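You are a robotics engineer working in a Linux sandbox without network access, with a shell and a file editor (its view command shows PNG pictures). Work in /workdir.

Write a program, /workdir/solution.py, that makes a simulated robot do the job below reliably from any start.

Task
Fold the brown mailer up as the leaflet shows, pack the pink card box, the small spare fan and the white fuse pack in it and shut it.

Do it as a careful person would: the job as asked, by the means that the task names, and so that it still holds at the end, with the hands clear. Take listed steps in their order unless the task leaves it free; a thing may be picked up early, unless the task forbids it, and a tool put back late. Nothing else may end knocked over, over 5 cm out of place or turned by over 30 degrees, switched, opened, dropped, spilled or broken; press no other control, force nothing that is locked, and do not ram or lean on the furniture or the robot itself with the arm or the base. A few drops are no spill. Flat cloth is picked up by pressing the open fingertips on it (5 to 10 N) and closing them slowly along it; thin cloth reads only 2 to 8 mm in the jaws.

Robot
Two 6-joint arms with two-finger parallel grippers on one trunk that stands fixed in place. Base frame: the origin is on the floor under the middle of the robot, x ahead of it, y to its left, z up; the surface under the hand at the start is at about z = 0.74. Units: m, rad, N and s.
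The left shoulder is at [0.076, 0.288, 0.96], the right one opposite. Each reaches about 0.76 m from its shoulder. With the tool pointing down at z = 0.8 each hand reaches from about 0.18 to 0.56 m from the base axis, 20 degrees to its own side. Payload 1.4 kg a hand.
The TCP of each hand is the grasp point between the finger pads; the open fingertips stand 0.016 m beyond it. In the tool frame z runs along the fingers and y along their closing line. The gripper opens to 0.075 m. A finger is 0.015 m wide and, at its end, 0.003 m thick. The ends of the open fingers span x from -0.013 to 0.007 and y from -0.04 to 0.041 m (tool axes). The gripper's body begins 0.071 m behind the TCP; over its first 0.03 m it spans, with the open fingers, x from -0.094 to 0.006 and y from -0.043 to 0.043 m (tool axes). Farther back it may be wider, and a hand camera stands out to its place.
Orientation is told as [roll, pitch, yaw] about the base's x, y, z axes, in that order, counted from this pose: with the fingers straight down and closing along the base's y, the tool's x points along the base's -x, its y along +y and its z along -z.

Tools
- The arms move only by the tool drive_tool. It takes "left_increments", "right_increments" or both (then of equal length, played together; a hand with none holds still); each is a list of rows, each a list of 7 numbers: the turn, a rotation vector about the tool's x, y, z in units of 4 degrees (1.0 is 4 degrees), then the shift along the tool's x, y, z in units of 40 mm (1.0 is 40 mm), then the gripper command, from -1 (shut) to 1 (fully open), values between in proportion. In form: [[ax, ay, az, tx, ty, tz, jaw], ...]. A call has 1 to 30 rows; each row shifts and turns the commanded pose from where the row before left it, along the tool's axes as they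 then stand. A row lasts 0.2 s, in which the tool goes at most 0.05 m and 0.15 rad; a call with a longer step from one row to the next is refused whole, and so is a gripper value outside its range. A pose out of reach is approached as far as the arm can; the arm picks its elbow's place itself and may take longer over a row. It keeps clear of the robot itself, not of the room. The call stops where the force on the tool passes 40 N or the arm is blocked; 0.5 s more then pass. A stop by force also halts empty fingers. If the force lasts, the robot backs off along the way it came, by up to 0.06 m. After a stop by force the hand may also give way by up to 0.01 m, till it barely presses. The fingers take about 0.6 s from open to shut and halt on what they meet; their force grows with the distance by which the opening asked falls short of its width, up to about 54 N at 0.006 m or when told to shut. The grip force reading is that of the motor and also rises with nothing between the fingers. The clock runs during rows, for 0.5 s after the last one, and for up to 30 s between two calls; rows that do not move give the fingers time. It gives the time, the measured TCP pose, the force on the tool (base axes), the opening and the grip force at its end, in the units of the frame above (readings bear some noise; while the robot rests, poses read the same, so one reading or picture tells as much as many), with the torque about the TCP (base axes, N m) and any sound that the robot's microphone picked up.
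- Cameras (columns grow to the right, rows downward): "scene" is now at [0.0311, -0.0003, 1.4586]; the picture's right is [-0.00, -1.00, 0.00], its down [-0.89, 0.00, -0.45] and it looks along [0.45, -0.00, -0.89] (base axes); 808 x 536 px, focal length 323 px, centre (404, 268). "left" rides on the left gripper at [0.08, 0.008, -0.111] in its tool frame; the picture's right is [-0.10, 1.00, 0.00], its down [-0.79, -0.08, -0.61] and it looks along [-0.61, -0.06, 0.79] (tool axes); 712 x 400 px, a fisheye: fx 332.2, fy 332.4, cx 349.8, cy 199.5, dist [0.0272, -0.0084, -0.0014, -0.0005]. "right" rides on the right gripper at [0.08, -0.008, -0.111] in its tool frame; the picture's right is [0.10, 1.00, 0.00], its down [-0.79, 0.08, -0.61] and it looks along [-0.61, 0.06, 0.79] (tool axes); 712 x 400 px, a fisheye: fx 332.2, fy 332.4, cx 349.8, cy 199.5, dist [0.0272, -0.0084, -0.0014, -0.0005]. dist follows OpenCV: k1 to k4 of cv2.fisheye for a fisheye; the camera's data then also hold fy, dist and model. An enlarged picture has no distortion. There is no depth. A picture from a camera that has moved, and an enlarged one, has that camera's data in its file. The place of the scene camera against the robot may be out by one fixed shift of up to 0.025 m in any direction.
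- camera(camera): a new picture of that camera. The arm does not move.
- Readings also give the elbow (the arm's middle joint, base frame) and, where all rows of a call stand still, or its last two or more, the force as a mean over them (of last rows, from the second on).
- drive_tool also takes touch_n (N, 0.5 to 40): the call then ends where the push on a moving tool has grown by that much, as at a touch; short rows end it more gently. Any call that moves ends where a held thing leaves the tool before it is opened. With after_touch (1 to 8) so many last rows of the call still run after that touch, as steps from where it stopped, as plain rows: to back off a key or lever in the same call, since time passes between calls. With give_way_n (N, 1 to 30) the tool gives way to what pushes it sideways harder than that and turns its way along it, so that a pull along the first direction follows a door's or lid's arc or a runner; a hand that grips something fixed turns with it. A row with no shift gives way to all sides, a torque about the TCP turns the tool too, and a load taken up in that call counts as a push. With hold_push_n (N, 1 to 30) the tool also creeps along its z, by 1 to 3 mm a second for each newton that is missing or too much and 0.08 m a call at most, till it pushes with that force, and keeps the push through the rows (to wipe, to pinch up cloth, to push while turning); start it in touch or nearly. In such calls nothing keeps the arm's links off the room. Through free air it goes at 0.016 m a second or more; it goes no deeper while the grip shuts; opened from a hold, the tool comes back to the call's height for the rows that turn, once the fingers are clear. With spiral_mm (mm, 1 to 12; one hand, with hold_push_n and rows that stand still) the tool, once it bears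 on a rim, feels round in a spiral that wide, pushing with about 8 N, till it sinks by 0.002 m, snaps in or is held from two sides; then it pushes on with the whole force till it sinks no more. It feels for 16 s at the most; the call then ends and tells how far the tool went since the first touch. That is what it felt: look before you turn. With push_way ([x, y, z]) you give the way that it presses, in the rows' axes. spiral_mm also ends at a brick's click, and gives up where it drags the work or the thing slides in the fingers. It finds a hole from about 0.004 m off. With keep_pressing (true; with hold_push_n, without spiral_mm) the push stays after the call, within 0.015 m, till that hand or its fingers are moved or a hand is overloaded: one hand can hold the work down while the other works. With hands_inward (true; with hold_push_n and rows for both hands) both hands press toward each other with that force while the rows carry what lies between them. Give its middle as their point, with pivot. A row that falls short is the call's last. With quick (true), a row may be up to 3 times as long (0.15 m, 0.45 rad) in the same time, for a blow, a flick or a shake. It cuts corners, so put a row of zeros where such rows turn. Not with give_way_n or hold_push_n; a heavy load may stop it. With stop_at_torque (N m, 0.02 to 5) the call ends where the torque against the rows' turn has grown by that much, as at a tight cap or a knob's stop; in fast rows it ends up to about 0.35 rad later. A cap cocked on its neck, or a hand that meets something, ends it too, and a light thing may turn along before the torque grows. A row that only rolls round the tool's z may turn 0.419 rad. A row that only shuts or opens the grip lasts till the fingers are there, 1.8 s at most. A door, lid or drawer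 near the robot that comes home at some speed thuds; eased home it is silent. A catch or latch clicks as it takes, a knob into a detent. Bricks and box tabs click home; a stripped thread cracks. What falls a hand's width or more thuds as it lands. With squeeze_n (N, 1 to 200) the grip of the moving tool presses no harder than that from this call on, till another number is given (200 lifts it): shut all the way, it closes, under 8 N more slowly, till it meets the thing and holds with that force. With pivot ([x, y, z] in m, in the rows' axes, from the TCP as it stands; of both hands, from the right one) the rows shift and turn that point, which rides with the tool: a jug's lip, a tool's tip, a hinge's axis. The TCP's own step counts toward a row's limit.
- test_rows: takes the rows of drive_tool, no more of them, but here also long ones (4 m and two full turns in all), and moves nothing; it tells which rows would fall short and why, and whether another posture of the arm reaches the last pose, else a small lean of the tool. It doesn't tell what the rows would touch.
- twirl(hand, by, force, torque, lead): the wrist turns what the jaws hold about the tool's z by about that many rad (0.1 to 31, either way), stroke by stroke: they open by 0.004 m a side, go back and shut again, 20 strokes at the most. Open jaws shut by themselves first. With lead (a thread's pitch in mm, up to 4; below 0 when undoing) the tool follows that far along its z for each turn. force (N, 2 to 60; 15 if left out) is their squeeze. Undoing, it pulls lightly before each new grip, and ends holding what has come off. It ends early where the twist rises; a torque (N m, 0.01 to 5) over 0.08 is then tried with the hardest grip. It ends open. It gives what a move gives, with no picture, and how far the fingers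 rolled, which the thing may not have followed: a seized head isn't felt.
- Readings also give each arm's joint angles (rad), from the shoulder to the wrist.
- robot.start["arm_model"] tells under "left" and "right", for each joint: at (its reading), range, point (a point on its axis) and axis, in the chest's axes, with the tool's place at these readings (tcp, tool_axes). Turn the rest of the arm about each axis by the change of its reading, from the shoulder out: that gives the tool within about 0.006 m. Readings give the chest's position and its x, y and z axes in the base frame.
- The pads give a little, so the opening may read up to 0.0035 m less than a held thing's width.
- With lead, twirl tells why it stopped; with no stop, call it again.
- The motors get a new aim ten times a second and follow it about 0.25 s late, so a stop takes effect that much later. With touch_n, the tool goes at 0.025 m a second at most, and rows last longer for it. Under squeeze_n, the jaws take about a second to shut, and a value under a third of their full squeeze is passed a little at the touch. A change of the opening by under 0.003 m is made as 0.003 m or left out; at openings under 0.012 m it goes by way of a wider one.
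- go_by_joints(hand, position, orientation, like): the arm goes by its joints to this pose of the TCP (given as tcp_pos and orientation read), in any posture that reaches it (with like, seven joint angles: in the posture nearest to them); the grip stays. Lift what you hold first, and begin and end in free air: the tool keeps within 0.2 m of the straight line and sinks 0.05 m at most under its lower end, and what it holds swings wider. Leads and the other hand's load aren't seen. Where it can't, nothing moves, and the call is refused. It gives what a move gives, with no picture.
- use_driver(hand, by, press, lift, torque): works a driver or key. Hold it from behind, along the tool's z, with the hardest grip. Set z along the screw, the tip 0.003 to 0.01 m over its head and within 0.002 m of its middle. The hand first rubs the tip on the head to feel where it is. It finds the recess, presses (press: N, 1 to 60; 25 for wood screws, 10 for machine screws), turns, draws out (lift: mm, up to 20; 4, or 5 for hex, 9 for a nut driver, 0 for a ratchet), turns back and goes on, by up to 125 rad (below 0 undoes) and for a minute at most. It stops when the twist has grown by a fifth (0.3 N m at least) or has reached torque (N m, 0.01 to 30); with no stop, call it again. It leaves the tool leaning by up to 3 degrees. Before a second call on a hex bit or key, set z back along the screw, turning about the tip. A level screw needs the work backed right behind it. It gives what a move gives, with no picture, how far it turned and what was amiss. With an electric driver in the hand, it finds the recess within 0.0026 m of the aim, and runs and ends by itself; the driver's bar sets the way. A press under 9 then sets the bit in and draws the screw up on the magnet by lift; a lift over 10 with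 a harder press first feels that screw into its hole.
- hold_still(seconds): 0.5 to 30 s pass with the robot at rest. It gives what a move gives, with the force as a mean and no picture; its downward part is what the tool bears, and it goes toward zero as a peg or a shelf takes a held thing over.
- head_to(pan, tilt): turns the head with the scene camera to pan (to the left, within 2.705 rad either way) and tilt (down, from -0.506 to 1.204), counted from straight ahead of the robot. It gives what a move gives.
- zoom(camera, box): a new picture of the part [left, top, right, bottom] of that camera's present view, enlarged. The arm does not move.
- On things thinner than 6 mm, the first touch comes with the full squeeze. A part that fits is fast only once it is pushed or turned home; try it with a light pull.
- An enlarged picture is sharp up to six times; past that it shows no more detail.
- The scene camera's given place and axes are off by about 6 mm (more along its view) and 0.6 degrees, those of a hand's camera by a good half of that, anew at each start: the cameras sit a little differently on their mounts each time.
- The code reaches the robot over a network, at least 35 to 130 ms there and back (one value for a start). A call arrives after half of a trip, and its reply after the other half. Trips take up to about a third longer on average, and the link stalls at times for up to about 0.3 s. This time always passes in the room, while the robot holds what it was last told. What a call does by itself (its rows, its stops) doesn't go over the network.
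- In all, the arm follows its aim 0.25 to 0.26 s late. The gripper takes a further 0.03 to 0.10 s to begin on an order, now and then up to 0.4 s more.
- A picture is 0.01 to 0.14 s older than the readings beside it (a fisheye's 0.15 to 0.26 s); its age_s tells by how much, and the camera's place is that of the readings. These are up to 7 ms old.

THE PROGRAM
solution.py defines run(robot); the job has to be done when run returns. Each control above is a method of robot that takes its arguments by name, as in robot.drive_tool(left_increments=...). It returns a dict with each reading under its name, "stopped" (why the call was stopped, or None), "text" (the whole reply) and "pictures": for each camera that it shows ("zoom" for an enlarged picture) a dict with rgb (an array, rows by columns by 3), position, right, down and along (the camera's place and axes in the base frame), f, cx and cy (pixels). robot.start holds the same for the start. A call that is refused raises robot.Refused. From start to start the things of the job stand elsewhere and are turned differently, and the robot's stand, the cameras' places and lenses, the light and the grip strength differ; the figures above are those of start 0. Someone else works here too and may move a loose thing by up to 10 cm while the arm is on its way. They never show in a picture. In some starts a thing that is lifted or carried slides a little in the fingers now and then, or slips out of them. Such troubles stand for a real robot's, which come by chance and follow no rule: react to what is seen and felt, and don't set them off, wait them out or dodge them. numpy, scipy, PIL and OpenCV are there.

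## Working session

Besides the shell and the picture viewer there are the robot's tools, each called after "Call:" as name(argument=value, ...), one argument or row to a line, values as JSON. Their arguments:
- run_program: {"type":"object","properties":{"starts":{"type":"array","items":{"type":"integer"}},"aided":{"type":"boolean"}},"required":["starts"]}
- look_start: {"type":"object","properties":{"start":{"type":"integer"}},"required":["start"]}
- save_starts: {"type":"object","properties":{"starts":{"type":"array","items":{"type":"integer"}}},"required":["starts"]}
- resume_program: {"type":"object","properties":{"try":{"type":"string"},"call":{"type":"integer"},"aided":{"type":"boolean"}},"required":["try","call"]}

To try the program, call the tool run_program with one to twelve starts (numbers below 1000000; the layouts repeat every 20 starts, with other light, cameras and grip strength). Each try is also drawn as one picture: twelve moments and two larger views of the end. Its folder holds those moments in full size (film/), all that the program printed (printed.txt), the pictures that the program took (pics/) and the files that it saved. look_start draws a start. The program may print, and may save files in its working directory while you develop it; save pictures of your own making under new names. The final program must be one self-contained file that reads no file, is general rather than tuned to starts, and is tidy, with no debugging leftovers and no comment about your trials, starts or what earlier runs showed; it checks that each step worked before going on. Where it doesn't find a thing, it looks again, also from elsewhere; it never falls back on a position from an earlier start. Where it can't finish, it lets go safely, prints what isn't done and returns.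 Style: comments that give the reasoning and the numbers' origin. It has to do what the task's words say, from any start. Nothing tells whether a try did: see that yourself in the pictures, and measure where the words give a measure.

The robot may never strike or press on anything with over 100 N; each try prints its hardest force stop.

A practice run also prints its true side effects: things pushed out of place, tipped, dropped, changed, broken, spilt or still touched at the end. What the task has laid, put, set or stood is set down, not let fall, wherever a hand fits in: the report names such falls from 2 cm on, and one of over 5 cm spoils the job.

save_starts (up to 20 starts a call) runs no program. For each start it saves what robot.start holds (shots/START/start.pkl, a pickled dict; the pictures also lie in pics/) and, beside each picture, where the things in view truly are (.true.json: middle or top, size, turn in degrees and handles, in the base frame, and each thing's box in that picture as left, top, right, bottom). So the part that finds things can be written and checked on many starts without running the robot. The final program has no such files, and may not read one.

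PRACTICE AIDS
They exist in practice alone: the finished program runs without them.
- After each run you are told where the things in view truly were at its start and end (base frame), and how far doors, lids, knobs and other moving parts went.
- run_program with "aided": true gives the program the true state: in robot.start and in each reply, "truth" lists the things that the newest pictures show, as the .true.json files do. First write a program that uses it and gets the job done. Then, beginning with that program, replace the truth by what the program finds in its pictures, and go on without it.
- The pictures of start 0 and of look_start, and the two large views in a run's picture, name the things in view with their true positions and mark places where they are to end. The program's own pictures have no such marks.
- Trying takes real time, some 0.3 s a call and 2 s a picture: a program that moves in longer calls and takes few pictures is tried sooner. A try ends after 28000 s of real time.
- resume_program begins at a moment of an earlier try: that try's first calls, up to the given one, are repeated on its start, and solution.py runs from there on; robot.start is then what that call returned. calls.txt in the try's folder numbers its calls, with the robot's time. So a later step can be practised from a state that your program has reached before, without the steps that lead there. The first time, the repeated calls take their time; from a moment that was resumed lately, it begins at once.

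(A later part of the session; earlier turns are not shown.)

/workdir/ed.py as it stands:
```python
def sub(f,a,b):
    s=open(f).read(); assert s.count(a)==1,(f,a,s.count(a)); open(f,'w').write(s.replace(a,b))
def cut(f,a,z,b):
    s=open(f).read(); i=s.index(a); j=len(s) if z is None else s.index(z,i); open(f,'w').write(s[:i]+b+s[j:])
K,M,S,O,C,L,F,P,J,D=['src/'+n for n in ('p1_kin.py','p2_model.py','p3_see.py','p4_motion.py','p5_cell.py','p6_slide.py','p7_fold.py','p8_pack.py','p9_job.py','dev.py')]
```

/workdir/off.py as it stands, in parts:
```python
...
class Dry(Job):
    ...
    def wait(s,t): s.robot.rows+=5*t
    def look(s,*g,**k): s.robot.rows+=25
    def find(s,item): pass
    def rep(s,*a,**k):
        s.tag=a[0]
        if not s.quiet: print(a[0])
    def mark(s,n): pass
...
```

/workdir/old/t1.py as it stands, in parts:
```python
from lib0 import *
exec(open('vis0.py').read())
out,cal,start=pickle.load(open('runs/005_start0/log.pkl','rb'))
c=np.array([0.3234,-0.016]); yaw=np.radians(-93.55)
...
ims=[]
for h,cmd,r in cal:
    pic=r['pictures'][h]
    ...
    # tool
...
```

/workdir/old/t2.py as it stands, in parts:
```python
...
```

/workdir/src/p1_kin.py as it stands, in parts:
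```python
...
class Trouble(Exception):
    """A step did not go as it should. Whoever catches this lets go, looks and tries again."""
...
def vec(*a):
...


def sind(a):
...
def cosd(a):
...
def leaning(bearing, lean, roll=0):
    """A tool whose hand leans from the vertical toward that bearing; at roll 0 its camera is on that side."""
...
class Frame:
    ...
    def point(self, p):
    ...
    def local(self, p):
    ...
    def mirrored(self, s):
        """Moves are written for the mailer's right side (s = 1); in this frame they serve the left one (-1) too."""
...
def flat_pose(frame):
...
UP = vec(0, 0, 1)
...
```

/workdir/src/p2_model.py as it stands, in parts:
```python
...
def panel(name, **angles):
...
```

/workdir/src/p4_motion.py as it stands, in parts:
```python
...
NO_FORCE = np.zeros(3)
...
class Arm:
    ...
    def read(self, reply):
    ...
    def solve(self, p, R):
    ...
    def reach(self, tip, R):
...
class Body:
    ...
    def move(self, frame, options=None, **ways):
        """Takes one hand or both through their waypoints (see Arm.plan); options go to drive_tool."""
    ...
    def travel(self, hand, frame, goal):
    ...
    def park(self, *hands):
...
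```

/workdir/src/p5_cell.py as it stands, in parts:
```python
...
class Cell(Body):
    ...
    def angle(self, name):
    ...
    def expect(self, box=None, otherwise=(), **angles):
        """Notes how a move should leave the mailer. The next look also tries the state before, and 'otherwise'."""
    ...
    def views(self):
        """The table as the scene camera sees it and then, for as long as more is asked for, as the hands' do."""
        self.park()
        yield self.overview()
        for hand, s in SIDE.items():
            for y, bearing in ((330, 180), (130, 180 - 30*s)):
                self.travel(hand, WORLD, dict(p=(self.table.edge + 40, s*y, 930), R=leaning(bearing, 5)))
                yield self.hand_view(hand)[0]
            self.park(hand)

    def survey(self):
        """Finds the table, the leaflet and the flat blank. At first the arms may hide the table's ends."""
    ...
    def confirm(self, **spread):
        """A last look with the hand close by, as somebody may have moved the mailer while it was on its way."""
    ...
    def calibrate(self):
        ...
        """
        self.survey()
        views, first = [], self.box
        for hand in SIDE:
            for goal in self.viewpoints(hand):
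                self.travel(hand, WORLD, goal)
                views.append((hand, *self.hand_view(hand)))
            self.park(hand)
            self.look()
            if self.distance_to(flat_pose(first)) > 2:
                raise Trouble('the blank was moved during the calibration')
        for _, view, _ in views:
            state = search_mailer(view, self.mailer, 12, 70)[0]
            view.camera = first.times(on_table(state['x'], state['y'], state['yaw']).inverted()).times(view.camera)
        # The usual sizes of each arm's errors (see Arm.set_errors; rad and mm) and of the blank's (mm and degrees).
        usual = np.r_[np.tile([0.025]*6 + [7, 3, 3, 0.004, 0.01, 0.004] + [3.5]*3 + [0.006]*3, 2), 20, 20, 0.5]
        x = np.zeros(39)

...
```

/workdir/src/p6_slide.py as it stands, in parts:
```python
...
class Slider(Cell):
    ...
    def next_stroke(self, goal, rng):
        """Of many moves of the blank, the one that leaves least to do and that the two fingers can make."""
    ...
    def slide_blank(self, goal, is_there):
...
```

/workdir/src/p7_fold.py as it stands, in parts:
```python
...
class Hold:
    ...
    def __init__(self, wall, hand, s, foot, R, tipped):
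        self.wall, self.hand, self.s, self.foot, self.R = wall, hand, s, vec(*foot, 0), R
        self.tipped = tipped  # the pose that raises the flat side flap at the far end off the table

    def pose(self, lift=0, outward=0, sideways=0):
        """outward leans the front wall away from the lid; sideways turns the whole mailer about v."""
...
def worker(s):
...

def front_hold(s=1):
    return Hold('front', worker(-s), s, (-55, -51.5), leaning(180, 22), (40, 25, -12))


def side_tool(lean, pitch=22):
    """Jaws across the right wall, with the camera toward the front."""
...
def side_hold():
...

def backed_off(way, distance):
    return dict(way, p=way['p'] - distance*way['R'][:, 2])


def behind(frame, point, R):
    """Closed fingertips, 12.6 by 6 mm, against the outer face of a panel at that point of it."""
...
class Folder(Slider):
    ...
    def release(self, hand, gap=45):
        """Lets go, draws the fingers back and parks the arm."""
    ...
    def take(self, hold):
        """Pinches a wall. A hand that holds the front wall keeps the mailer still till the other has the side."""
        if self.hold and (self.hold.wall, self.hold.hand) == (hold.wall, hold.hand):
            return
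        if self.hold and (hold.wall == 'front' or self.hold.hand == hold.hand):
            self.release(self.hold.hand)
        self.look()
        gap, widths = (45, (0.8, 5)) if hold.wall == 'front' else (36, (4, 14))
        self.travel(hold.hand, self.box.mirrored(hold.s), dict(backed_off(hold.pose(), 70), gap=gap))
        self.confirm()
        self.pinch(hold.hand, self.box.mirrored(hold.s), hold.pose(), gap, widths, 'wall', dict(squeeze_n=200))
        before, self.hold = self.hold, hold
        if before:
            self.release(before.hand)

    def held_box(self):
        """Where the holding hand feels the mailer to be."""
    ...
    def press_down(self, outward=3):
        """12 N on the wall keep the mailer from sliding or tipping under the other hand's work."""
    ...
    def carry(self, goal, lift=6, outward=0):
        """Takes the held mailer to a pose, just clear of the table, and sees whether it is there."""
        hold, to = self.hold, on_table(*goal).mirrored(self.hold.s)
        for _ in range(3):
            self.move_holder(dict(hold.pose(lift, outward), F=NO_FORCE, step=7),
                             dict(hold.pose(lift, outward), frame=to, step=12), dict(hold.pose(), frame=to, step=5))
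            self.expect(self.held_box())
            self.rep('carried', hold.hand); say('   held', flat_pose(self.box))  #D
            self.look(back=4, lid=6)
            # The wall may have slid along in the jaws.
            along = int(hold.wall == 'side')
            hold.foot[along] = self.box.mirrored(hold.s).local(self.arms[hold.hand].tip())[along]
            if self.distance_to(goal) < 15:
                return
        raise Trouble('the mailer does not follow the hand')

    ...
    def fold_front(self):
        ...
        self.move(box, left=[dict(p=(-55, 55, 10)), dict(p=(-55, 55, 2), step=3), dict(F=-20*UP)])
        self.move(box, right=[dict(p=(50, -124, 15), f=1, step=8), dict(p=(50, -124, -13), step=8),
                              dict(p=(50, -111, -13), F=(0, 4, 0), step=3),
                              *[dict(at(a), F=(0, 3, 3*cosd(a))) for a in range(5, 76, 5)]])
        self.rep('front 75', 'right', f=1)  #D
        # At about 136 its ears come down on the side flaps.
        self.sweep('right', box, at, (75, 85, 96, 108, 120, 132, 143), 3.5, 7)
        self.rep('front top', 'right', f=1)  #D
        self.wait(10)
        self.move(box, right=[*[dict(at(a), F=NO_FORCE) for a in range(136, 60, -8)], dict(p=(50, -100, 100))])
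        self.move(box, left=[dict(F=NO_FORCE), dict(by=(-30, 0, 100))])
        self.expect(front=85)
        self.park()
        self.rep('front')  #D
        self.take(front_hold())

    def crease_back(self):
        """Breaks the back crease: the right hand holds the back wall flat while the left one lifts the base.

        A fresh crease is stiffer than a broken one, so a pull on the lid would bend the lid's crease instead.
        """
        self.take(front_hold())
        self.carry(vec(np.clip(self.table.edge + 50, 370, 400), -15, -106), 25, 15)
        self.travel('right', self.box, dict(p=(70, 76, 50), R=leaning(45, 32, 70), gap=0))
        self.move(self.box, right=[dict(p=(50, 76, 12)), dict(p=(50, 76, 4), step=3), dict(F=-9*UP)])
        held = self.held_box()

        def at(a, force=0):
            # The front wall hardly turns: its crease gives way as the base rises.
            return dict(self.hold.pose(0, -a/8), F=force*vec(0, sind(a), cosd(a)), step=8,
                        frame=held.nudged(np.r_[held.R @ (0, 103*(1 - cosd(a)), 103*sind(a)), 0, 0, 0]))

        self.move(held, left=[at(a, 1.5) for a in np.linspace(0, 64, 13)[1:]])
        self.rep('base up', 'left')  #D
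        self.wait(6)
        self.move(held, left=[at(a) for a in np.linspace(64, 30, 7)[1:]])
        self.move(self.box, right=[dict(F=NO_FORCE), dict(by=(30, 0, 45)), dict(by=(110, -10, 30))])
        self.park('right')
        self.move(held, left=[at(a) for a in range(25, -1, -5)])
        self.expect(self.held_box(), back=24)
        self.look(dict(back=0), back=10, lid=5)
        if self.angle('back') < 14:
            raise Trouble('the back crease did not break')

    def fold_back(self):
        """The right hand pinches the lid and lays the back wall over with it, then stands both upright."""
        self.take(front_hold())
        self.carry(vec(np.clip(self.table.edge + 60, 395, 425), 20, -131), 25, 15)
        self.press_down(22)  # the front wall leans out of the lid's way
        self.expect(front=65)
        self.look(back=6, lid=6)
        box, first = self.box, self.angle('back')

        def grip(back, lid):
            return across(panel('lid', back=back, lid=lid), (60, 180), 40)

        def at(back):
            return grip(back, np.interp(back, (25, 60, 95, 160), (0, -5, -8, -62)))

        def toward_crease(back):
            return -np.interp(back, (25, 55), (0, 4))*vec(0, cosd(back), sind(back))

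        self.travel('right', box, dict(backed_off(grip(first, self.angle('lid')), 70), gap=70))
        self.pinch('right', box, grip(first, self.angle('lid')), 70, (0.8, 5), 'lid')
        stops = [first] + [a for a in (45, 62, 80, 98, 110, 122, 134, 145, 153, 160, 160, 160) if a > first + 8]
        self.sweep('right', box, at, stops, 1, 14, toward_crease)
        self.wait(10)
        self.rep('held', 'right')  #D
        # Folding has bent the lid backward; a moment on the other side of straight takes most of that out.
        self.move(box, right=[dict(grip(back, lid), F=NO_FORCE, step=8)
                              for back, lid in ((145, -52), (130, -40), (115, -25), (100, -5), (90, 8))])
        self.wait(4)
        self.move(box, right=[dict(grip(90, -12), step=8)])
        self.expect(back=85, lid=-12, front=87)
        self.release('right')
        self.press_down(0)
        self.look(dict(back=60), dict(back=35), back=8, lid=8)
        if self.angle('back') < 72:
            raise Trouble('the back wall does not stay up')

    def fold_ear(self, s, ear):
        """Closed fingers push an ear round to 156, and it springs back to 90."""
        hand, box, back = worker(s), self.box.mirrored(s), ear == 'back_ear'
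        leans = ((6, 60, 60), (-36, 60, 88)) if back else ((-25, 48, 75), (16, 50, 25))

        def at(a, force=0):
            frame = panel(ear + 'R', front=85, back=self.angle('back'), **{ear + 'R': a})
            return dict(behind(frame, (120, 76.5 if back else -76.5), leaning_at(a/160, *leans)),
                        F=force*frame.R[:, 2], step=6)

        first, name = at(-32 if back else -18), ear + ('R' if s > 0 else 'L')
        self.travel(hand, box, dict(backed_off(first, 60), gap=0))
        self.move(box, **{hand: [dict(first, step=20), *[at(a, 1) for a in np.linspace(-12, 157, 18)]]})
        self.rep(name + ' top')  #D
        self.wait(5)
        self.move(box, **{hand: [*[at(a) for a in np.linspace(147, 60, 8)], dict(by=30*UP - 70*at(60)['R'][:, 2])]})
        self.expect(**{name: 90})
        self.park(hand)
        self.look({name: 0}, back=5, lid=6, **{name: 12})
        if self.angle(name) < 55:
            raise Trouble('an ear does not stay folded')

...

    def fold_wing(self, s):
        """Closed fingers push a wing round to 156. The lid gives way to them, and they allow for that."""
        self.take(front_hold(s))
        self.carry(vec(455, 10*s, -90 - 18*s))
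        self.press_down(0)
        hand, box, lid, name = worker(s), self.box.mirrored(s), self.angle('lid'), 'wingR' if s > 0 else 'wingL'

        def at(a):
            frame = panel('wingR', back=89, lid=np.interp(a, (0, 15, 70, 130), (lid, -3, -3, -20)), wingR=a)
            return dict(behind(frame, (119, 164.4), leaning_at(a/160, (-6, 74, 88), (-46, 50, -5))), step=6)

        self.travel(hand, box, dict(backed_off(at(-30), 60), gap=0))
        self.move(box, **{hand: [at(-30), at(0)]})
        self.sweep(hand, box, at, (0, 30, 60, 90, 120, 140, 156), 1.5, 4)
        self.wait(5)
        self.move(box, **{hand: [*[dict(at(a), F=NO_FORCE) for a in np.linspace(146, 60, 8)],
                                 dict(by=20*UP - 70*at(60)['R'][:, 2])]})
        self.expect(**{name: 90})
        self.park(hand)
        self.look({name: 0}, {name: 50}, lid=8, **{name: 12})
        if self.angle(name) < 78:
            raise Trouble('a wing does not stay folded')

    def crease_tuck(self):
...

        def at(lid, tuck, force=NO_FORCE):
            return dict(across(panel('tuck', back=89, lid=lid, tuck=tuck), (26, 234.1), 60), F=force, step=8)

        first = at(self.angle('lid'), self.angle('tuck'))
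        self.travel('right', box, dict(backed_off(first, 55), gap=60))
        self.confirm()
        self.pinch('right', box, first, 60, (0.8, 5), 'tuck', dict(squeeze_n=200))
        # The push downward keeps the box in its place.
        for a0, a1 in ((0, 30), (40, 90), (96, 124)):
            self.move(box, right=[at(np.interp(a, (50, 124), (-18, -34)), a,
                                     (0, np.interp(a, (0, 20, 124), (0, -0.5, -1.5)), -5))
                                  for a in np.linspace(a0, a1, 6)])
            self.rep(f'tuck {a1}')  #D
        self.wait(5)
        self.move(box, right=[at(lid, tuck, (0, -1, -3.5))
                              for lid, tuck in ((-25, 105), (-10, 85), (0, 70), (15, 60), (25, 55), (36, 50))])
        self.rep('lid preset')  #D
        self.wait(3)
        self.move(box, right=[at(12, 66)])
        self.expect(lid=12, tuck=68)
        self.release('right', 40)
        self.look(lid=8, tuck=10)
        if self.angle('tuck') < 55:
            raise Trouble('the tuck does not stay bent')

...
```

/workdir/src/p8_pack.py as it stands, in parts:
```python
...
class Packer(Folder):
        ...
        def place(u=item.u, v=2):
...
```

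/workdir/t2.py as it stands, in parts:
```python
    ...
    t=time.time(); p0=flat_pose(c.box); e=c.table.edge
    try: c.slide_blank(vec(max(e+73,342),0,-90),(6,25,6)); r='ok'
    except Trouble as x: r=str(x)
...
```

```bash
cd /workdir; ls runs | tail -30
```

```text
042_start7
043_start7
044_start7
045_start7
046_start7
047_start7
048_start7
049_start7
050_start7
051_start7
052_start7
053_start7
054_start7
055_start7
056_start7
057_start7
058_start7
059_start7
060_start0
060_start12
060_start2
060_start7
061_start0
061_start1
061_start2
061_start7
062_start0
062_start1
062_start2
062_start7
```

View /workdir/start0/pics/000_scene.png

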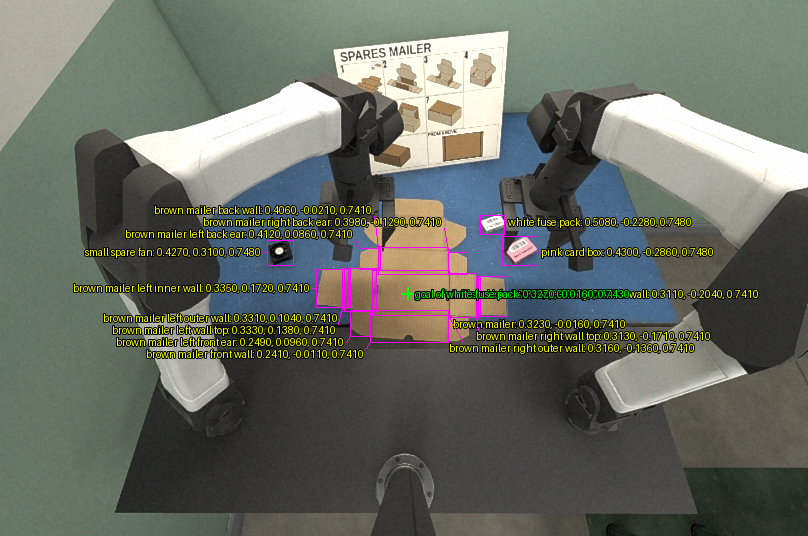

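```bash
cd /workdir; grep -v -e '   search' -e '   fit' runs/062_start7/log.txt | sed -n '/== 4/,$p' | cut -c1-190 | head -120
```

```text
== 4 fold the back wall
519 carried l[-55,-51,31] g2.4 F[0,3,-2] y=21 z=2 yaw=-131 tilt=2 front=89 back=26
   held [ 389.9   24.1 -130.9]
   seen #65 wrong0 n265 x=390(-1.2~0.2) y=23(+1.9~0.2) yaw=-131(-0.2~0.1) back=22(-3.0~1.0) lid=4(+3.4~1.5)
   seen #66 wrong0 n231 x=383(-1.0~0.2) y=25(+1.5~0.2) yaw=-131(+0.7~0.1) back=25(-0.1~1.1) lid=2(+1.6~1.6)
535 pinched lid r[61,168,56] g2.4 F[-3,-2,-1] x=384 y=24 tilt=0 front=68 lid=2
538 sweep 45 f1.0 r[62,146,87] g2.0 F[1,-6,0] back=41
540 sweep 62 f1.4 r[62,120,108] g2.4 F[1,-6,-1] back=55
542 sweep 80 f2.1 r[61,87,123] g2.4 F[-1,-4,-2] back=71 lid=4
544 sweep 98 f3.0 r[62,51,128] g2.4 F[0,-4,-5] z=0 back=88 lid=2
546 sweep 110 f3.7 r[62,39,127] g2.4 F[-3,-4,-8] back=96 lid=-3
547 sweep 122 f4.8 r[62,23,123] g2.4 F[-4,-2,-15] back=109 lid=-13
548 sweep 134 f5.7 r[63,0,109] g2.4 F[-5,1,-10] back=134 lid=-40
549 sweep 145 f5.1 r[63,-5,105] g2.4 F[-10,0,-15] beR=-4 back=139 beL=-4 lid=-42
550 sweep 153 f5.4 r[62,-8,101] g2.4 F[-13,2,-20] beR=-9 back=142 beL=-9
551 sweep 160 f6.4 r[63,-13,95] g2.4 F[-15,2,-22] beR=-16 back=145 beL=-16 lid=-44
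552 sweep 160 f7.4 r[63,-15,94] g2.4 F[-13,1,-21] beR=-22 back=147 beL=-22 lid=-46
553 sweep 160 f8.3 r[63,-15,93] g2.4 F[-13,1,-20] beR=-26 beL=-26
563 held r[62,-19,86] g2.4 F[-4,0,-11] beR=-61 beL=-61 lid=-57
   seen #67 wrong1259 n181 x=384(-1.6~0.2) y=27(+2.5~0.2) yaw=-131(-0.0~0.1) back=92(+0.8~0.4) lid=-18(-1.5~0.6)
   seen #69 wrong1256 n181 x=384(-0.5~0.2) y=27(+2.4~0.2) yaw=-131(-0.0~0.1) back=92(+0.7~0.4) lid=-18(-1.5~0.6)
MARK s5 590.1
== 5 fold the right side
594 carried l[-56,-51,32] g2.4 F[0,3,0] x=462 y=37 z=2 yaw=-101 tilt=2 front=88 beR=-31 back=86 beL=-29 lid=-18
   held [ 460.6   39.3 -100.4]
   seen #70 wrong521 n201 x=462(+0.2~0.1) y=39(+2.0~0.1) yaw=-101(+0.4~0.0) back=86(-0.1~0.4) lid=-19(-1.6~1.0)
614 back_earR top x=460 y=40 tilt=0 front=86 beR=148 back=77
   seen #71 wrong56 n260 x=459(-0.9~0.1) y=43(+2.7~0.1) yaw=-100(+0.6~0.0) back=78(+0.5~0.4) lid=-18(-0.4~0.9) beR=86(-0.2~0.7)
652 front_earR top feR=147 beR=86
   seen #72 wrong25 n255 x=459(-1.1~0.1) y=43(+2.6~0.1) yaw=-100(+0.7~0.0) back=78(+0.4~0.4) lid=-18(-0.4~1.0) feR=90(+3.8~12.0)
MARK earsR 672.0
687 pinched ear r[87,32,36] g2.8 F[0,2,1] feR=86 beR=89
   seen #73 wrong0 n274 x=459(-1.4~0.1) y=42(+2.5~0.1) yaw=-100(+0.6~0.0) back=92(+0.9~0.4) lid=-20(-2.2~0.7)
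   seen #74 wrong1493 n170 x=454(-1.7~0.1) y=46(+3.0~0.1) yaw=-101(-0.6~0.1) outerR=21(+7.6~0.3)
   seen #76 wrong1513 n165 x=454(-1.7~0.1) y=46(+3.1~0.1) yaw=-101(-0.6~0.1) outerR=21(+7.7~0.3)
726 side up x=455 y=43 feR=89 innerR=5 topR=6 outerR=86 back=86
728 roll 50 z=0 innerR=12 topR=41 outerR=90
730 roll 90 innerR=10 topR=80
733 roll 130 innerR=25 topR=99
734 roll 160 innerR=60
738 squeeze 14 r[84,5,12] g14.4 F[-1,0,0] innerR=103 topR=71
741 squeeze 20 r[87,6,12] g8.8 F[3,-1,1] innerR=110
742 press 14 r[88,3,9] g8.8 F[0,1,-15] 
744 press 18 r[89,1,9] g8.8 F[2,-2,-18] 
745 press 22 r[89,-2,7] g8.8 F[1,0,-23] innerR=108
746 press 26 r[92,-2,3] g8.8 F[1,-1,-25] innerR=106 topR=74
   NOTE heard: click
747 press 30 r[93,-3,0] g8.8 F[-1,3,-28] innerR=99 topR=81
   seen #77 wrong7 n178 x=454(-1.0~0.1) y=46(+2.9~0.1) yaw=-101(+0.5~0.1) back=89(+0.7~0.5) lid=-20(-1.8~0.9) outerR=89(-0.8~0.3)
MARK s6 763.4
== 6 fold the left side
   seen #78 wrong4 n180 x=454(-1.0~0.1) y=46(+2.9~0.1) yaw=-101(+0.5~0.1)
   seen #79 wrong0 n85 x=454(-1.0~0.1) y=47(+4.0~0.2) yaw=-101(+0.3~0.1)
777 pinched wall r[88,5,32] g8.4 F[-1,1,-2] front=88 back=88
792 carried r[85,0,31] g8.8 F[0,0,-2] x=457 y=-67 yaw=-82 topR=83
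   held [460.2 -65.7 -81.7]
   seen #80 wrong606 n195 x=456(-0.8~0.1) y=-64(+3.2~0.1) yaw=-82(+0.2~0.1) back=89(+0.8~0.4) lid=-20(-1.4~0.9)
812 back_earL top innerR=98 beL=-31
   seen #81 wrong96 n223 x=456(-0.8~0.1) y=-65(+2.0~0.1) yaw=-82(+0.2~0.1) back=90(+1.1~0.4) lid=-21(-2.1~0.9) beL=-30(+0.9~0.5)
831 TROUBLE an ear does not stay folded l[-563,-162,212] g0.0 F[1,-1,0] r[86,2,29] g8.8 F[-1,0,-14] 
['do:1833', '<lambda>:1806', 'fold_side:1531', 'fold_ear:1451']
== 6 fold the left side
   seen #82 wrong36 n280 x=456(-0.6~0.1) y=-65(+3.0~0.1) yaw=-81(-0.4~0.0)
   seen #83 wrong165 n235 x=456(-0.8~0.1) y=-65(+3.0~0.1) yaw=-82(-0.5~0.1)
854 pinched wall r[89,1,30] g8.4 F[0,3,0] y=-70
856 carried r[85,0,31] g8.4 F[0,0,-1] x=462
   held [461.2 -66.4 -81.5]
   seen #84 wrong38 n220 x=461(-1.0~0.1) y=-66(+3.2~0.1) yaw=-81(-0.2~0.1) back=90(+1.4~0.4) lid=-22(-3.2~1.0)
876 back_earL top 
   seen #85 wrong92 n223 x=461(-1.6~0.1) y=-66(+2.5~0.1) yaw=-82(-0.6~0.1) back=90(+1.1~0.4) lid=-20(-1.7~1.0) beL=-30(+0.9~0.5)
895 TROUBLE an ear does not stay folded l[-568,-165,211] g0.0 F[-3,2,3] r[87,-1,28] g8.4 F[1,1,-14] 
['do:1833', '<lambda>:1806', 'fold_side:1531', 'fold_ear:1451']
== 6 fold the left side
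   seen #86 wrong41 n274 x=462(-1.3~0.1) y=-66(+2.6~0.1) yaw=-81(-0.2~0.0)
   seen #87 wrong170 n235 x=461(-1.5~0.1) y=-66(+2.6~0.1) yaw=-81(-0.3~0.1)
918 pinched wall r[90,1,29] g8.4 F[0,4,0] y=-72
920 carried r[85,0,30] g8.4 F[-1,-1,-2] y=-68 topR=82
   held [462.6 -65.9 -81.9]
   seen #88 wrong53 n212 x=462(-1.0~0.1) y=-65(+2.8~0.1) yaw=-81(-0.4~0.1) back=91(+1.6~0.4) lid=-22(-3.1~0.9)
940 back_earL top back=90
   seen #89 wrong679 n186 x=463(-1.2~0.1) y=-66(+2.5~0.1) yaw=-82(-0.4~0.1) back=90(+0.5~0.5) lid=-19(-0.4~1.2) beL=-2(+29.2~11.4)
959 TROUBLE an ear does not stay folded l[-563,-174,212] g0.0 F[-1,-1,2] r[87,-1,27] g8.4 F[0,0,-14] x=464
['do:1833', '<lambda>:1806', 'fold_side:1531', 'fold_ear:1451']
```

```bash
cd /workdir; cat > e_.py <<'E'
from ed import *
# fold_front
sub(F,"""        self.confirm()
        box = self.box

        def at(a):
            # The wall's edge""","""        self.confirm()
        self.expect(front=85, otherwise=[dict(front=45)])
        box = self.box

        def at(a):
            # The wall's edge""")
sub(F,"""        self.expect(front=85)
        self.park()
        self.rep('front')  #D
""","""        self.park()
        self.look()
        self.rep('front')  #D
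        if self.angle('front') < 70:
            raise Trouble('the front wall does not stay up')
""")
# crease_back
sub(F,"""        held = self.held_box()

        def at(a, force=0):
            # The front wall hardly""","""        self.expect(back=24)
        held = self.held_box()

        def at(a, force=0):
            # The front wall hardly""")
sub(F,"""        self.expect(self.held_box(), back=24)
        self.look(dict(back=0), back=10, lid=5)
""","""        self.expect(self.held_box())
        self.look(lid=5)
""")
# fold_back
sub(F,"""        self.expect(front=65)
        self.look(back=6, lid=6)
""","""        self.mailer['front'] = 68
        self.look(back=6, lid=6)
""")
sub(F,"""        stops = [first] +""","""        # From 136 on the ears press on the side flaps and are bent backward.
        self.expect(front=87, back=85, lid=-15, back_earR=-20, back_earL=-20,
                    otherwise=[dict(back=55, lid=-5, back_earR=0, back_earL=0)])
        stops = [first] +""")
sub(F,"""        self.wait(10)
        self.rep('held', 'right')  #D
""","""        self.wait(25)
        self.rep('held', 'right')  #D
""")
sub(F,"""        self.expect(back=85, lid=-12, front=87)
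""","")
sub(F,"""        self.look(dict(back=60), dict(back=35), back=8, lid=8)
""","""        self.look()
""")
cut(F,"        first, name = at(-32 if back","    def fold_wing",'''        # The back ear may stand up to 35 behind the wall's plane, its tip 28 mm; the fingers come in behind that.
        first = dict(at(-30), p=vec(112, 100, 26)) if back else at(-18)
        name = ear + end(s)
        self.travel(hand, box, dict(backed_off(first, 60), gap=0))
        self.expect(**{name: 88})
        self.move(box, **{hand: [dict(first, step=20), *[at(a, 1) for a in np.linspace(-12, 157, 18)]]})
        self.rep(name + ' top', hand, frame=box)  #D
        self.wait(5)
        self.move(box, **{hand: [*[at(a) for a in np.linspace(147, 60, 8)], dict(by=30*UP - 70*at(60)['R'][:, 2])]})
        self.park(hand)
        self.look(back=5, lid=6)
        if self.angle(name) < 55:
            raise Trouble('an ear does not stay folded')

    def raise_flap(self, s):
        """Tips the mailer so that a finger gets under the flat side flap, and breaks the flap's first crease."""
        hand, box, hold = worker(s), self.box.mirrored(s), self.hold
        under = on_inner_wall(20, 0)
        self.travel(hand, box, dict(p=under + (70, 0, 25), R=side_tool(60), gap=0, f=1))
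        held = self.held_box().mirrored(hold.s)
        self.move(held, **{hold.hand: [dict(hold.pose(*hold.tipped), F=NO_FORCE, step=8)]})
        self.move(box, **{hand: [dict(p=under + (40, 0, 0), f=1), dict(p=under, step=10)]})
        self.move(held, **{hold.hand: [dict(hold.pose(0, hold.outward), step=6), dict(F=-12*UP)]})
        self.expect(**side_angles(s, 45, 0, 0))
        self.move(box, **{hand: [*[raising(a) for a in range(25, 86, 5)], *[raising(a, 0) for a in (70, 55, 40, 30)],
                                 dict(by=(70, 0, 0)), dict(by=(20, 0, 80))]})
        self.park(hand)
        self.look(back=5, lid=6)
        self.rep('flap')  #D
        if self.angle('outer' + end(s)) < 30:
            raise Trouble('the side flap does not stay up')

    def nudge_back_wall(self, then):
        """A side locks only while the back wall stands at 85 or more, or else the ear is in the way of its top.

        Till the first side holds it, the wall sags to about 80. A push on the wing sets it up for some 20 s.
        """
        def at(back):
            wing = panel('wingR', back=back, lid=self.angle('lid') + 4)
            return dict(behind(wing, (119, 170), side_tool(60, 0)), gap=0, f=0, step=10)

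        first = at(self.angle('back') - 12)
        self.travel('right', self.box, backed_off(first, 45))
        self.move(self.box, right=[first, at(100)])
        self.rep('nudged', 'right')  #D
        self.mailer['back'] = 89
        self.move(self.box, right=[dict(backed_off(at(96), 60), step=30), *then])

    def roll_side(self, s):
        """One finger holds the outer wall upright while the other rolls the inner wall over the ears and down."""
        hand, box = worker(s), self.box.mirrored(s)
        outer, rolled = self.angle('outer' + end(s)), self.angle('top' + end(s)) + self.angle('inner' + end(s))

        def rolling(a):
            tip = on_inner_wall(90, a, np.interp(a, (110, 160), (37, 54)))
            u, _, z = tip - (92, 0, np.interp(a, (110, 160), (31, 12)))  # from the finger on the outer wall
            return dict(p=tip, R=side_tool(np.clip(np.degrees(np.arctan2(z, -u)), 0, 60)), f=1, F=(-1, 0, -1.5),
                        gap=min(np.hypot(u, z) - 3, 70), step=6)

        if rolled < 45:
            ways = [dict(raising(a), gap=np.interp(a, (45, 90), (0, 70))) for a in np.linspace(outer - 10, 90, 11)]
        else:
            # A flap that has sprung open again is curled, so the lower finger has to stand it up.
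            ways = [dict(p=panel('outerR', outerR=a).point((119, 0, -2.9)), R=side_tool(60), f=-1, gap=75,
                         F=2*vec(-sind(a), 0, cosd(a)), step=6) for a in np.linspace(outer - 10, 90, 11)]
        before = dict(ways[0], p=ways[0]['p'] + (70, 0, 15), F=NO_FORCE, step=30)
        ways = [before, dict(ways[0], F=NO_FORCE, step=20), *ways[1:]]
        if s > 0:
            self.nudge_back_wall([dict(before, p=before['p']*(1, 1, 0) + 130*UP), before])
        else:
            self.travel(hand, box, before)
        self.expect(**side_angles(s, 89, 81, 99), otherwise=[side_angles(s, 52, 41, 64)])
        self.move(box, **{hand: ways[1:]})
        self.rep('side up')  #D
        for first, last in ((10, 90), (100, 160)):
            if last > rolled:
                self.move(box, **{hand: [rolling(a) for a in range(first, last + 1, 10) if a > rolled - 25]})
                self.rep(f'roll {last}')  #D
        self.seat_tab(hand, box)
        self.park(hand)
        self.look(back=4, lid=6)

    def clicked(self):
        return any('click' in sound for sound in self.sounds)

    def seat_tab(self, hand, box):
        """Pinches the double wall low down and lets the fingers drag it downward, so that its tab enters the slot."""
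        self.move(box, **{hand: [dict(p=(91, 0, 12), R=side_tool(0), gap=26, f=-1, F=-2.5*UP, step=4)]})
        # The lighter the pinch, the less force it takes; but it has to bring the walls together (9.6 mm).
        for squeeze in (14, 20, 28):
            self.move(box, dict(squeeze_n=squeeze), **{hand: [dict(p=(85, 0, 14), gap=-5, F=NO_FORCE, n=8)]})
            self.rep(f'squeeze {squeeze}', hand, frame=box)  #D
            if self.arms[hand].opening < 10.5:
                break
        for force in (14, 18, 22, 25):
            if not self.clicked():
                self.move(box, **{hand: [dict(p=(85, 0, 10), F=-force*UP, n=3)]})
                self.rep(f'drag {force}', hand, frame=box)  #D
        self.move(box, **{hand: [dict(F=NO_FORCE), dict(gap=26, n=4), dict(p=(85, -15, 90))]})

    def press_wall(self, s):
        """Closed fingertips, broadside across the double wall's top, press its tab home."""
        hand, box = worker(s), self.box.mirrored(s)
        above = dict(p=(83, -8, 90), R=leaning(-90, 15, -90), gap=0, f=0)
        if s > 0:
            self.nudge_back_wall([dict(above, p=(130, -8, 120), step=30), above])
        else:
            self.travel(hand, box, above)
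        self.move(box, **{hand: [dict(p=(83, 0, 72), step=8), dict(n=2)]})
        self.rep('over top', hand, frame=box)  #D
        offset = ((83, 0, 72) - box.local(self.arms[hand].tip()))*(1, 1, 0)
        for force in (6, 10, 14, 18, 22):
            if not self.clicked():
                self.move(box, **{hand: [dict(p=offset + (83, 0, 67), F=-force*UP, n=3)]})
                self.rep(f'press {force}', hand, frame=box)  #D
        self.move(box, **{hand: [dict(F=NO_FORCE), dict(by=40*UP)]})
        self.expect(otherwise=[side_angles(s, 52, 41, 64)])
        self.park(hand)
        self.look(back=4, lid=6)

    def fold_side(self, s):
        """Ears first, then the wall. For the left side, the finished right wall serves as the handle."""
        self.take(front_hold() if s > 0 else side_hold())
        self.carry(*((vec(465, 40, -100), 25, 15) if s > 0 else (vec(460, -60, -81), 12)))
        self.press_down(self.hold.outward)
        for ear in ('back_ear', 'front_ear'):
            if self.angle(ear + end(s)) < 55:
                self.fold_ear(s, ear)
        self.mark('ears' + end(s))  #D
        self.sounds.clear()
        if self.angle('outer' + end(s)) < 30:
            self.raise_flap(s)
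        self.mark('flap' + end(s))  #D
        if self.angle('outer' + end(s)) < 80:
            self.roll_side(s)
        if self.angle('outer' + end(s)) > 80 and not self.clicked():
            self.press_wall(s)
        if self.angle('outer' + end(s)) < 80 or not self.clicked():
            raise Trouble('the side wall did not click into its slot')

''')
sub(F,"""        self.tipped = tipped  # the pose that raises the flat side flap at the far end off the table
""","""        self.tipped = tipped  # the pose that raises the flat side flap at the far end off the table
        self.outward = 2*(wall == 'front')  # past upright, the front wall would be in the way of an inner wall
""")
sub(F,"""def front_hold(s=1):""","""def end(s):
    return 'R' if s > 0 else 'L'


def front_hold(s=1):""")
sub(F,"""def backed_off(way""",'''def side_angles(s, outer, top, inner):
    return {'outer' + end(s): outer, 'top' + end(s): top, 'inner' + end(s): inner}


def on_inner_wall(outer, rolled, r=37):
    """A fingertip on the right inner wall, r from its crease. Of the two creases that roll, the top's gives first."""
    top = min(0.85*rolled, 85)
    return panel('innerR', **side_angles(1, outer, top, rolled - top)).point((158.1 + r, 0, -2.9))


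def raising(outer, force=1):
    """The upper finger under the straight side flap."""
    return dict(p=on_inner_wall(outer, 0), R=side_tool(60), f=1, F=force*vec(-sind(outer), 0, cosd(outer)), step=8)


def backed_off(way''')
sub(F,"""self.angle('lid'), 'wingR' if s > 0 else 'wingL'""","""self.angle('lid'), 'wing' + end(s)""")
sub(F,"""        self.move(box, **{hand: [at(-30), at(0)]})
""","""        self.expect(**{name: 90}, otherwise=[{name: 50}])
        self.move(box, **{hand: [at(-30), at(0)]})
""")
sub(F,"""        self.expect(**{name: 90})
        self.park(hand)
        self.look({name: 0}, {name: 50}, lid=8, **{name: 12})
""","""        self.park(hand)
        self.look(lid=8)
""")
sub(F,"""        # The push downward keeps the box in its place.
""","""        self.expect(lid=12, tuck=68, otherwise=[dict(lid=-20, tuck=40)])
        # The push downward keeps the box in its place.
""")
sub(F,"""        self.expect(lid=12, tuck=68)
        self.release('right', 40)
        self.look(lid=8, tuck=10)
""","""        self.release('right', 40)
        self.look()
""")
E
python3 e_.py; grep -n "look(" src/*.py | grep -e 'dict(' -e '({'
python3 - <<'E'
import re
s=open('/workdir/off.py').read()
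s=s.replace("    def look(s,*g,**k): s.robot.rows+=25","    def look(s,**k): s.robot.rows+=25; s.doubts=[]")
open('/workdir/off.py','w').write(s)
s=open('/workdir/t2.py').read()
s=s.replace("try: c.slide_blank(vec(max(e+73,342),0,-90),(6,25,6)); r='ok'","""least,most=max(e-50,231),max(e-10,240)
    def there():
        x,y,_=c.box.point((50,-115,0)); return least<x<most and abs(y+50)<45 and abs(flat_pose(c.box)[2]+87)<6
    try: c.slide_blank(vec((least+most)/2+112,0,-87),there); r='ok'""")
open('/workdir/t2.py','w').write(s)
E
time python3 t2.py 0 20 2>&1 | cut -c1-150
```

```text
0 250 [323.4 -16.2 -93.7] the right arm finds no free way 1 5 [('right', -52, 16, 2)] [323.4 -16.2 -93.7]
1 350 [552.1 -87.7  70.4] ok 3 5 [] 
2 400 [ 495.9 -114.3 -109.4] ok 1 2 [] 
3 250 [ 373.9   47.8 -145.4] ok 1 2 [] 
4 300 [ 485.6  -53.8 -121. ] ok 1 2 [] 
5 300 [531.3   4.2  63.1] ok 3 6 [] 
6 350 [ 467.  -124.9 -107. ] ok 1 3 [] 
7 300 [471.1 -17.  -84.2] ok 1 2 [] 
8 250 [384.2 -36.6 -80.6] ok 1 2 [] 
9 300 [ 414.5 -111.   -77.2] the right arm finds no free way 1 1 [] [ 414.5 -111.   -77.2]
10 250 [425.1 -63.3 -75. ] ok 1 2 [] 
11 250 [ 396.7  -75.9 -105.6] ok 1 2 [] 
12 300 [ 495.  -156.1   31.2] ok 2 4 [] 
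13 350 [462.  120.5 -54.2] ok 1 3 [] 
14 300 [473.4  36.  -70.6] ok 1 2 [] 
15 350 [503.3 -23.1 105.2] ok 4 25 [] 
16 350 [ 477.    15.1 -111.6] ok 1 2 [] 
17 300 [ 467.     0.3 -179.9] ok 2 7 [] 
18 350 [443.4 -79.1 -79.5] ok 1 2 [] 
19 300 [425.   44.9 -93.7] ok 1 2 [] 
real	1m19.274s
user	1m19.034s
sys	0m0.115s
```

```bash
cd /workdir; time python3 t1.py 7 2>&1 | cut -c1-200
```

```text
   aside pink [ 396. -326.   34.] -> [ 408. -354.    0.] 180 0
   aside black [555. 193.  56.] -> [408. 354.   0.] 180 15
7 move the things out of the way 2 49 walls:8@ ql:24@grip pink qr:27@grip pink stand:57@grip pink
   stroke [471.1 -17.  -84.2] -> [382.   0. -87.] [-73.  209.3] [133.2 -53.3] [0.62, 12.57, 0.26, 4.47]
      l lag [ 5.7 -1.   9.7] along -1.7 off [0. 0. 0.] N 0.5
      r lag [4.5 1.  3.3] along 3.1 off [0. 0. 0.] N 2.0
      l lag [ 1.7 -0.4  9.7] along -0.5 off [ 4.  -0.7  0. ] N 0.4
      r lag [1.4 0.4 3.5] along 1.0 off [3.1 0.7 0. ] N 0.9
      l lag [ 0.6 -0.2  9.1] along -0.6 off [ 5.1 -1.   0. ] N 0.4
      r lag [0.2 0.2 3.2] along -0.2 off [4.1 1.  0. ] N 1.0
      l lag [ 0.2 -0.1  8.5] along -0.2 off [ 5.6 -1.1  0. ] N 0.4
      r lag [-0.1  0.2  2.8] along 0.2 off [4.3 1.1 0. ] N 1.1
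      l lag [ 0.  -0.   7.9] along -0.0 off [ 5.7 -1.1  0. ] N 0.4
      r lag [-0.3  0.2  2.5] along 0.3 off [4.2 1.2 0. ] N 1.1
      end lags [-0.1 -0.   7.4] [-0.3  0.2  2.3] off by 0 5 5
7 fold the front wall 3 165 walls:15@slid ql:24@slid qr:27@front top hands:45@sweep 132 f5.2
   held [ 366.1  -12.1 -106. ]
7 crease the back wall 1 47 qr:27@base up walls:27@base up ql:36@carried stand:57@base up
   held [ 391.3   22.  -131. ]
7 fold the back wall 1 82 ql:18@carried qr:21@carried walls:23@carried stand:52@sweep 153 f0.0
   held [ 460.5   42.  -100. ]
7 fold the right side 3 157 ql:21@held walls:26@carried hands:26@roll 160 qr:27@back_earR top
   held [455.  -62.1 -81. ]
7 fold the left side 4 179 ql:26@back_earL top stand:27@back_earL top qr:28@squeeze 14 hands:31@roll 160
   held [460.5 -17.2 -90. ]
7 pack the pink card box 2 89 ql:26@carried qr:27@grip pink walls:27@carried stand:56@carried
7 pack the small spare fan 2 49 walls:23@grip pink ql:26@grip black stand:57@grip pink hands:359@grip black
7 pack the white fuse pack 1 47 walls:27@grip black qr:27@grip white stand:58@grip black hands:358@grip white
   held [450.7 -12.2 -72. ]
7 fold the left wing 1 65 ql:26@sweep 156 f3.7 qr:28@grip white walls:31@carried stand:50@sweep 156 f3.7
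   held [ 450.7   12.2 -108. ]
7 fold the right wing 1 76 walls:26@carried qr:27@sweep 156 f3.7 ql:27@sweep 156 f3.7 hands:51@sweep 140 f2.7
   held [ 461.1    2.  -131. ]
7 bend the tuck 2 77 qr:11@carried ql:15@carried stand:16@tuck 124 walls:27@carried
7 shut the lid 1 43 qr:27@pressed walls:27@pressed stand:58@pressed hands:231@lid (60, 116) [-5. -0.  6.]
real	0m23.178s
user	0m23.914s
sys	0m0.207s
```

```bash
cd /workdir; cat > d_.py <<'E'
from off import *
import off
for n in (0,9):
    c=Dry(n)
    for it,p in zip(c.items,((410,-350,0),(410,350,0),(410,-455,90))):
        it.pose=vec(*p)
    e=c.table.edge; least,most=max(e-50,231),max(e-10,240)
    c.park()
    paths,poses=c.next_stroke(vec((least+most)/2+112,0,-87),np.random.default_rng(0))
    for h,(tips,R,_) in paths.items(): print(h,tips[0],tips[-1],R[:,2].round(2).tolist(),R[:,0].round(2).tolist(),[round(c.arms[h].reach(t,R),2) for t in (tips[0],tips[0]+40*UP)], np.round(c.arms[h].solve(tips[0]+40*UP-16*R[:,2],R),2).tolist())
E
python3 d_.py
```

```text
   stroke [323.4 -16.2 -93.7] -> [347.5   0.  -87. ] [ 73.  209.3] [-133.2  -53.3] [0.76, 7.42, 0.01, 2.57]
left [ 534.8 -114.2  743.7] [565.  -67.7 743.7] [0.46, -0.37, -0.81] [-0.63, 0.51, -0.59] [np.float64(0.31), np.float64(0.27)] [0.72, 1.2, 0.77, 0.55, 1.59, 0.03]
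right [268.6 131.8 741.4] [281.  135.9 741.4] [0.19, -0.09, -0.98] [0.38, -0.91, 0.16] [np.float64(0.29), np.float64(0.24)] [1.26, 1.19, 0.74, 1.24, 1.78, -0.72]
   stroke [ 414.5 -111.   -77.2] -> [382.  -0. -87.] [-133.2  -53.3] [ 73.  209.3] [0.25, 5.82, 0.53, 6.69]
left [319.9  15.4 742.2] [315.5 135.9 742.2] [0.16, -0.42, -0.89] [0.77, 0.61, -0.15] [np.float64(0.53), np.float64(0.53)] [0.87, 0.34, 2.32, 0.04, 1.42, -1.53]
right [ 645.  -144.9  743.1] [599.5 -67.7 743.1] [0.31, 0.32, -0.89] [-0.26, -0.88, -0.41] [np.float64(0.09), np.float64(-0.01)] [0.24, 1.31, 0.49, 0.94, 1.33, -0.95]
```

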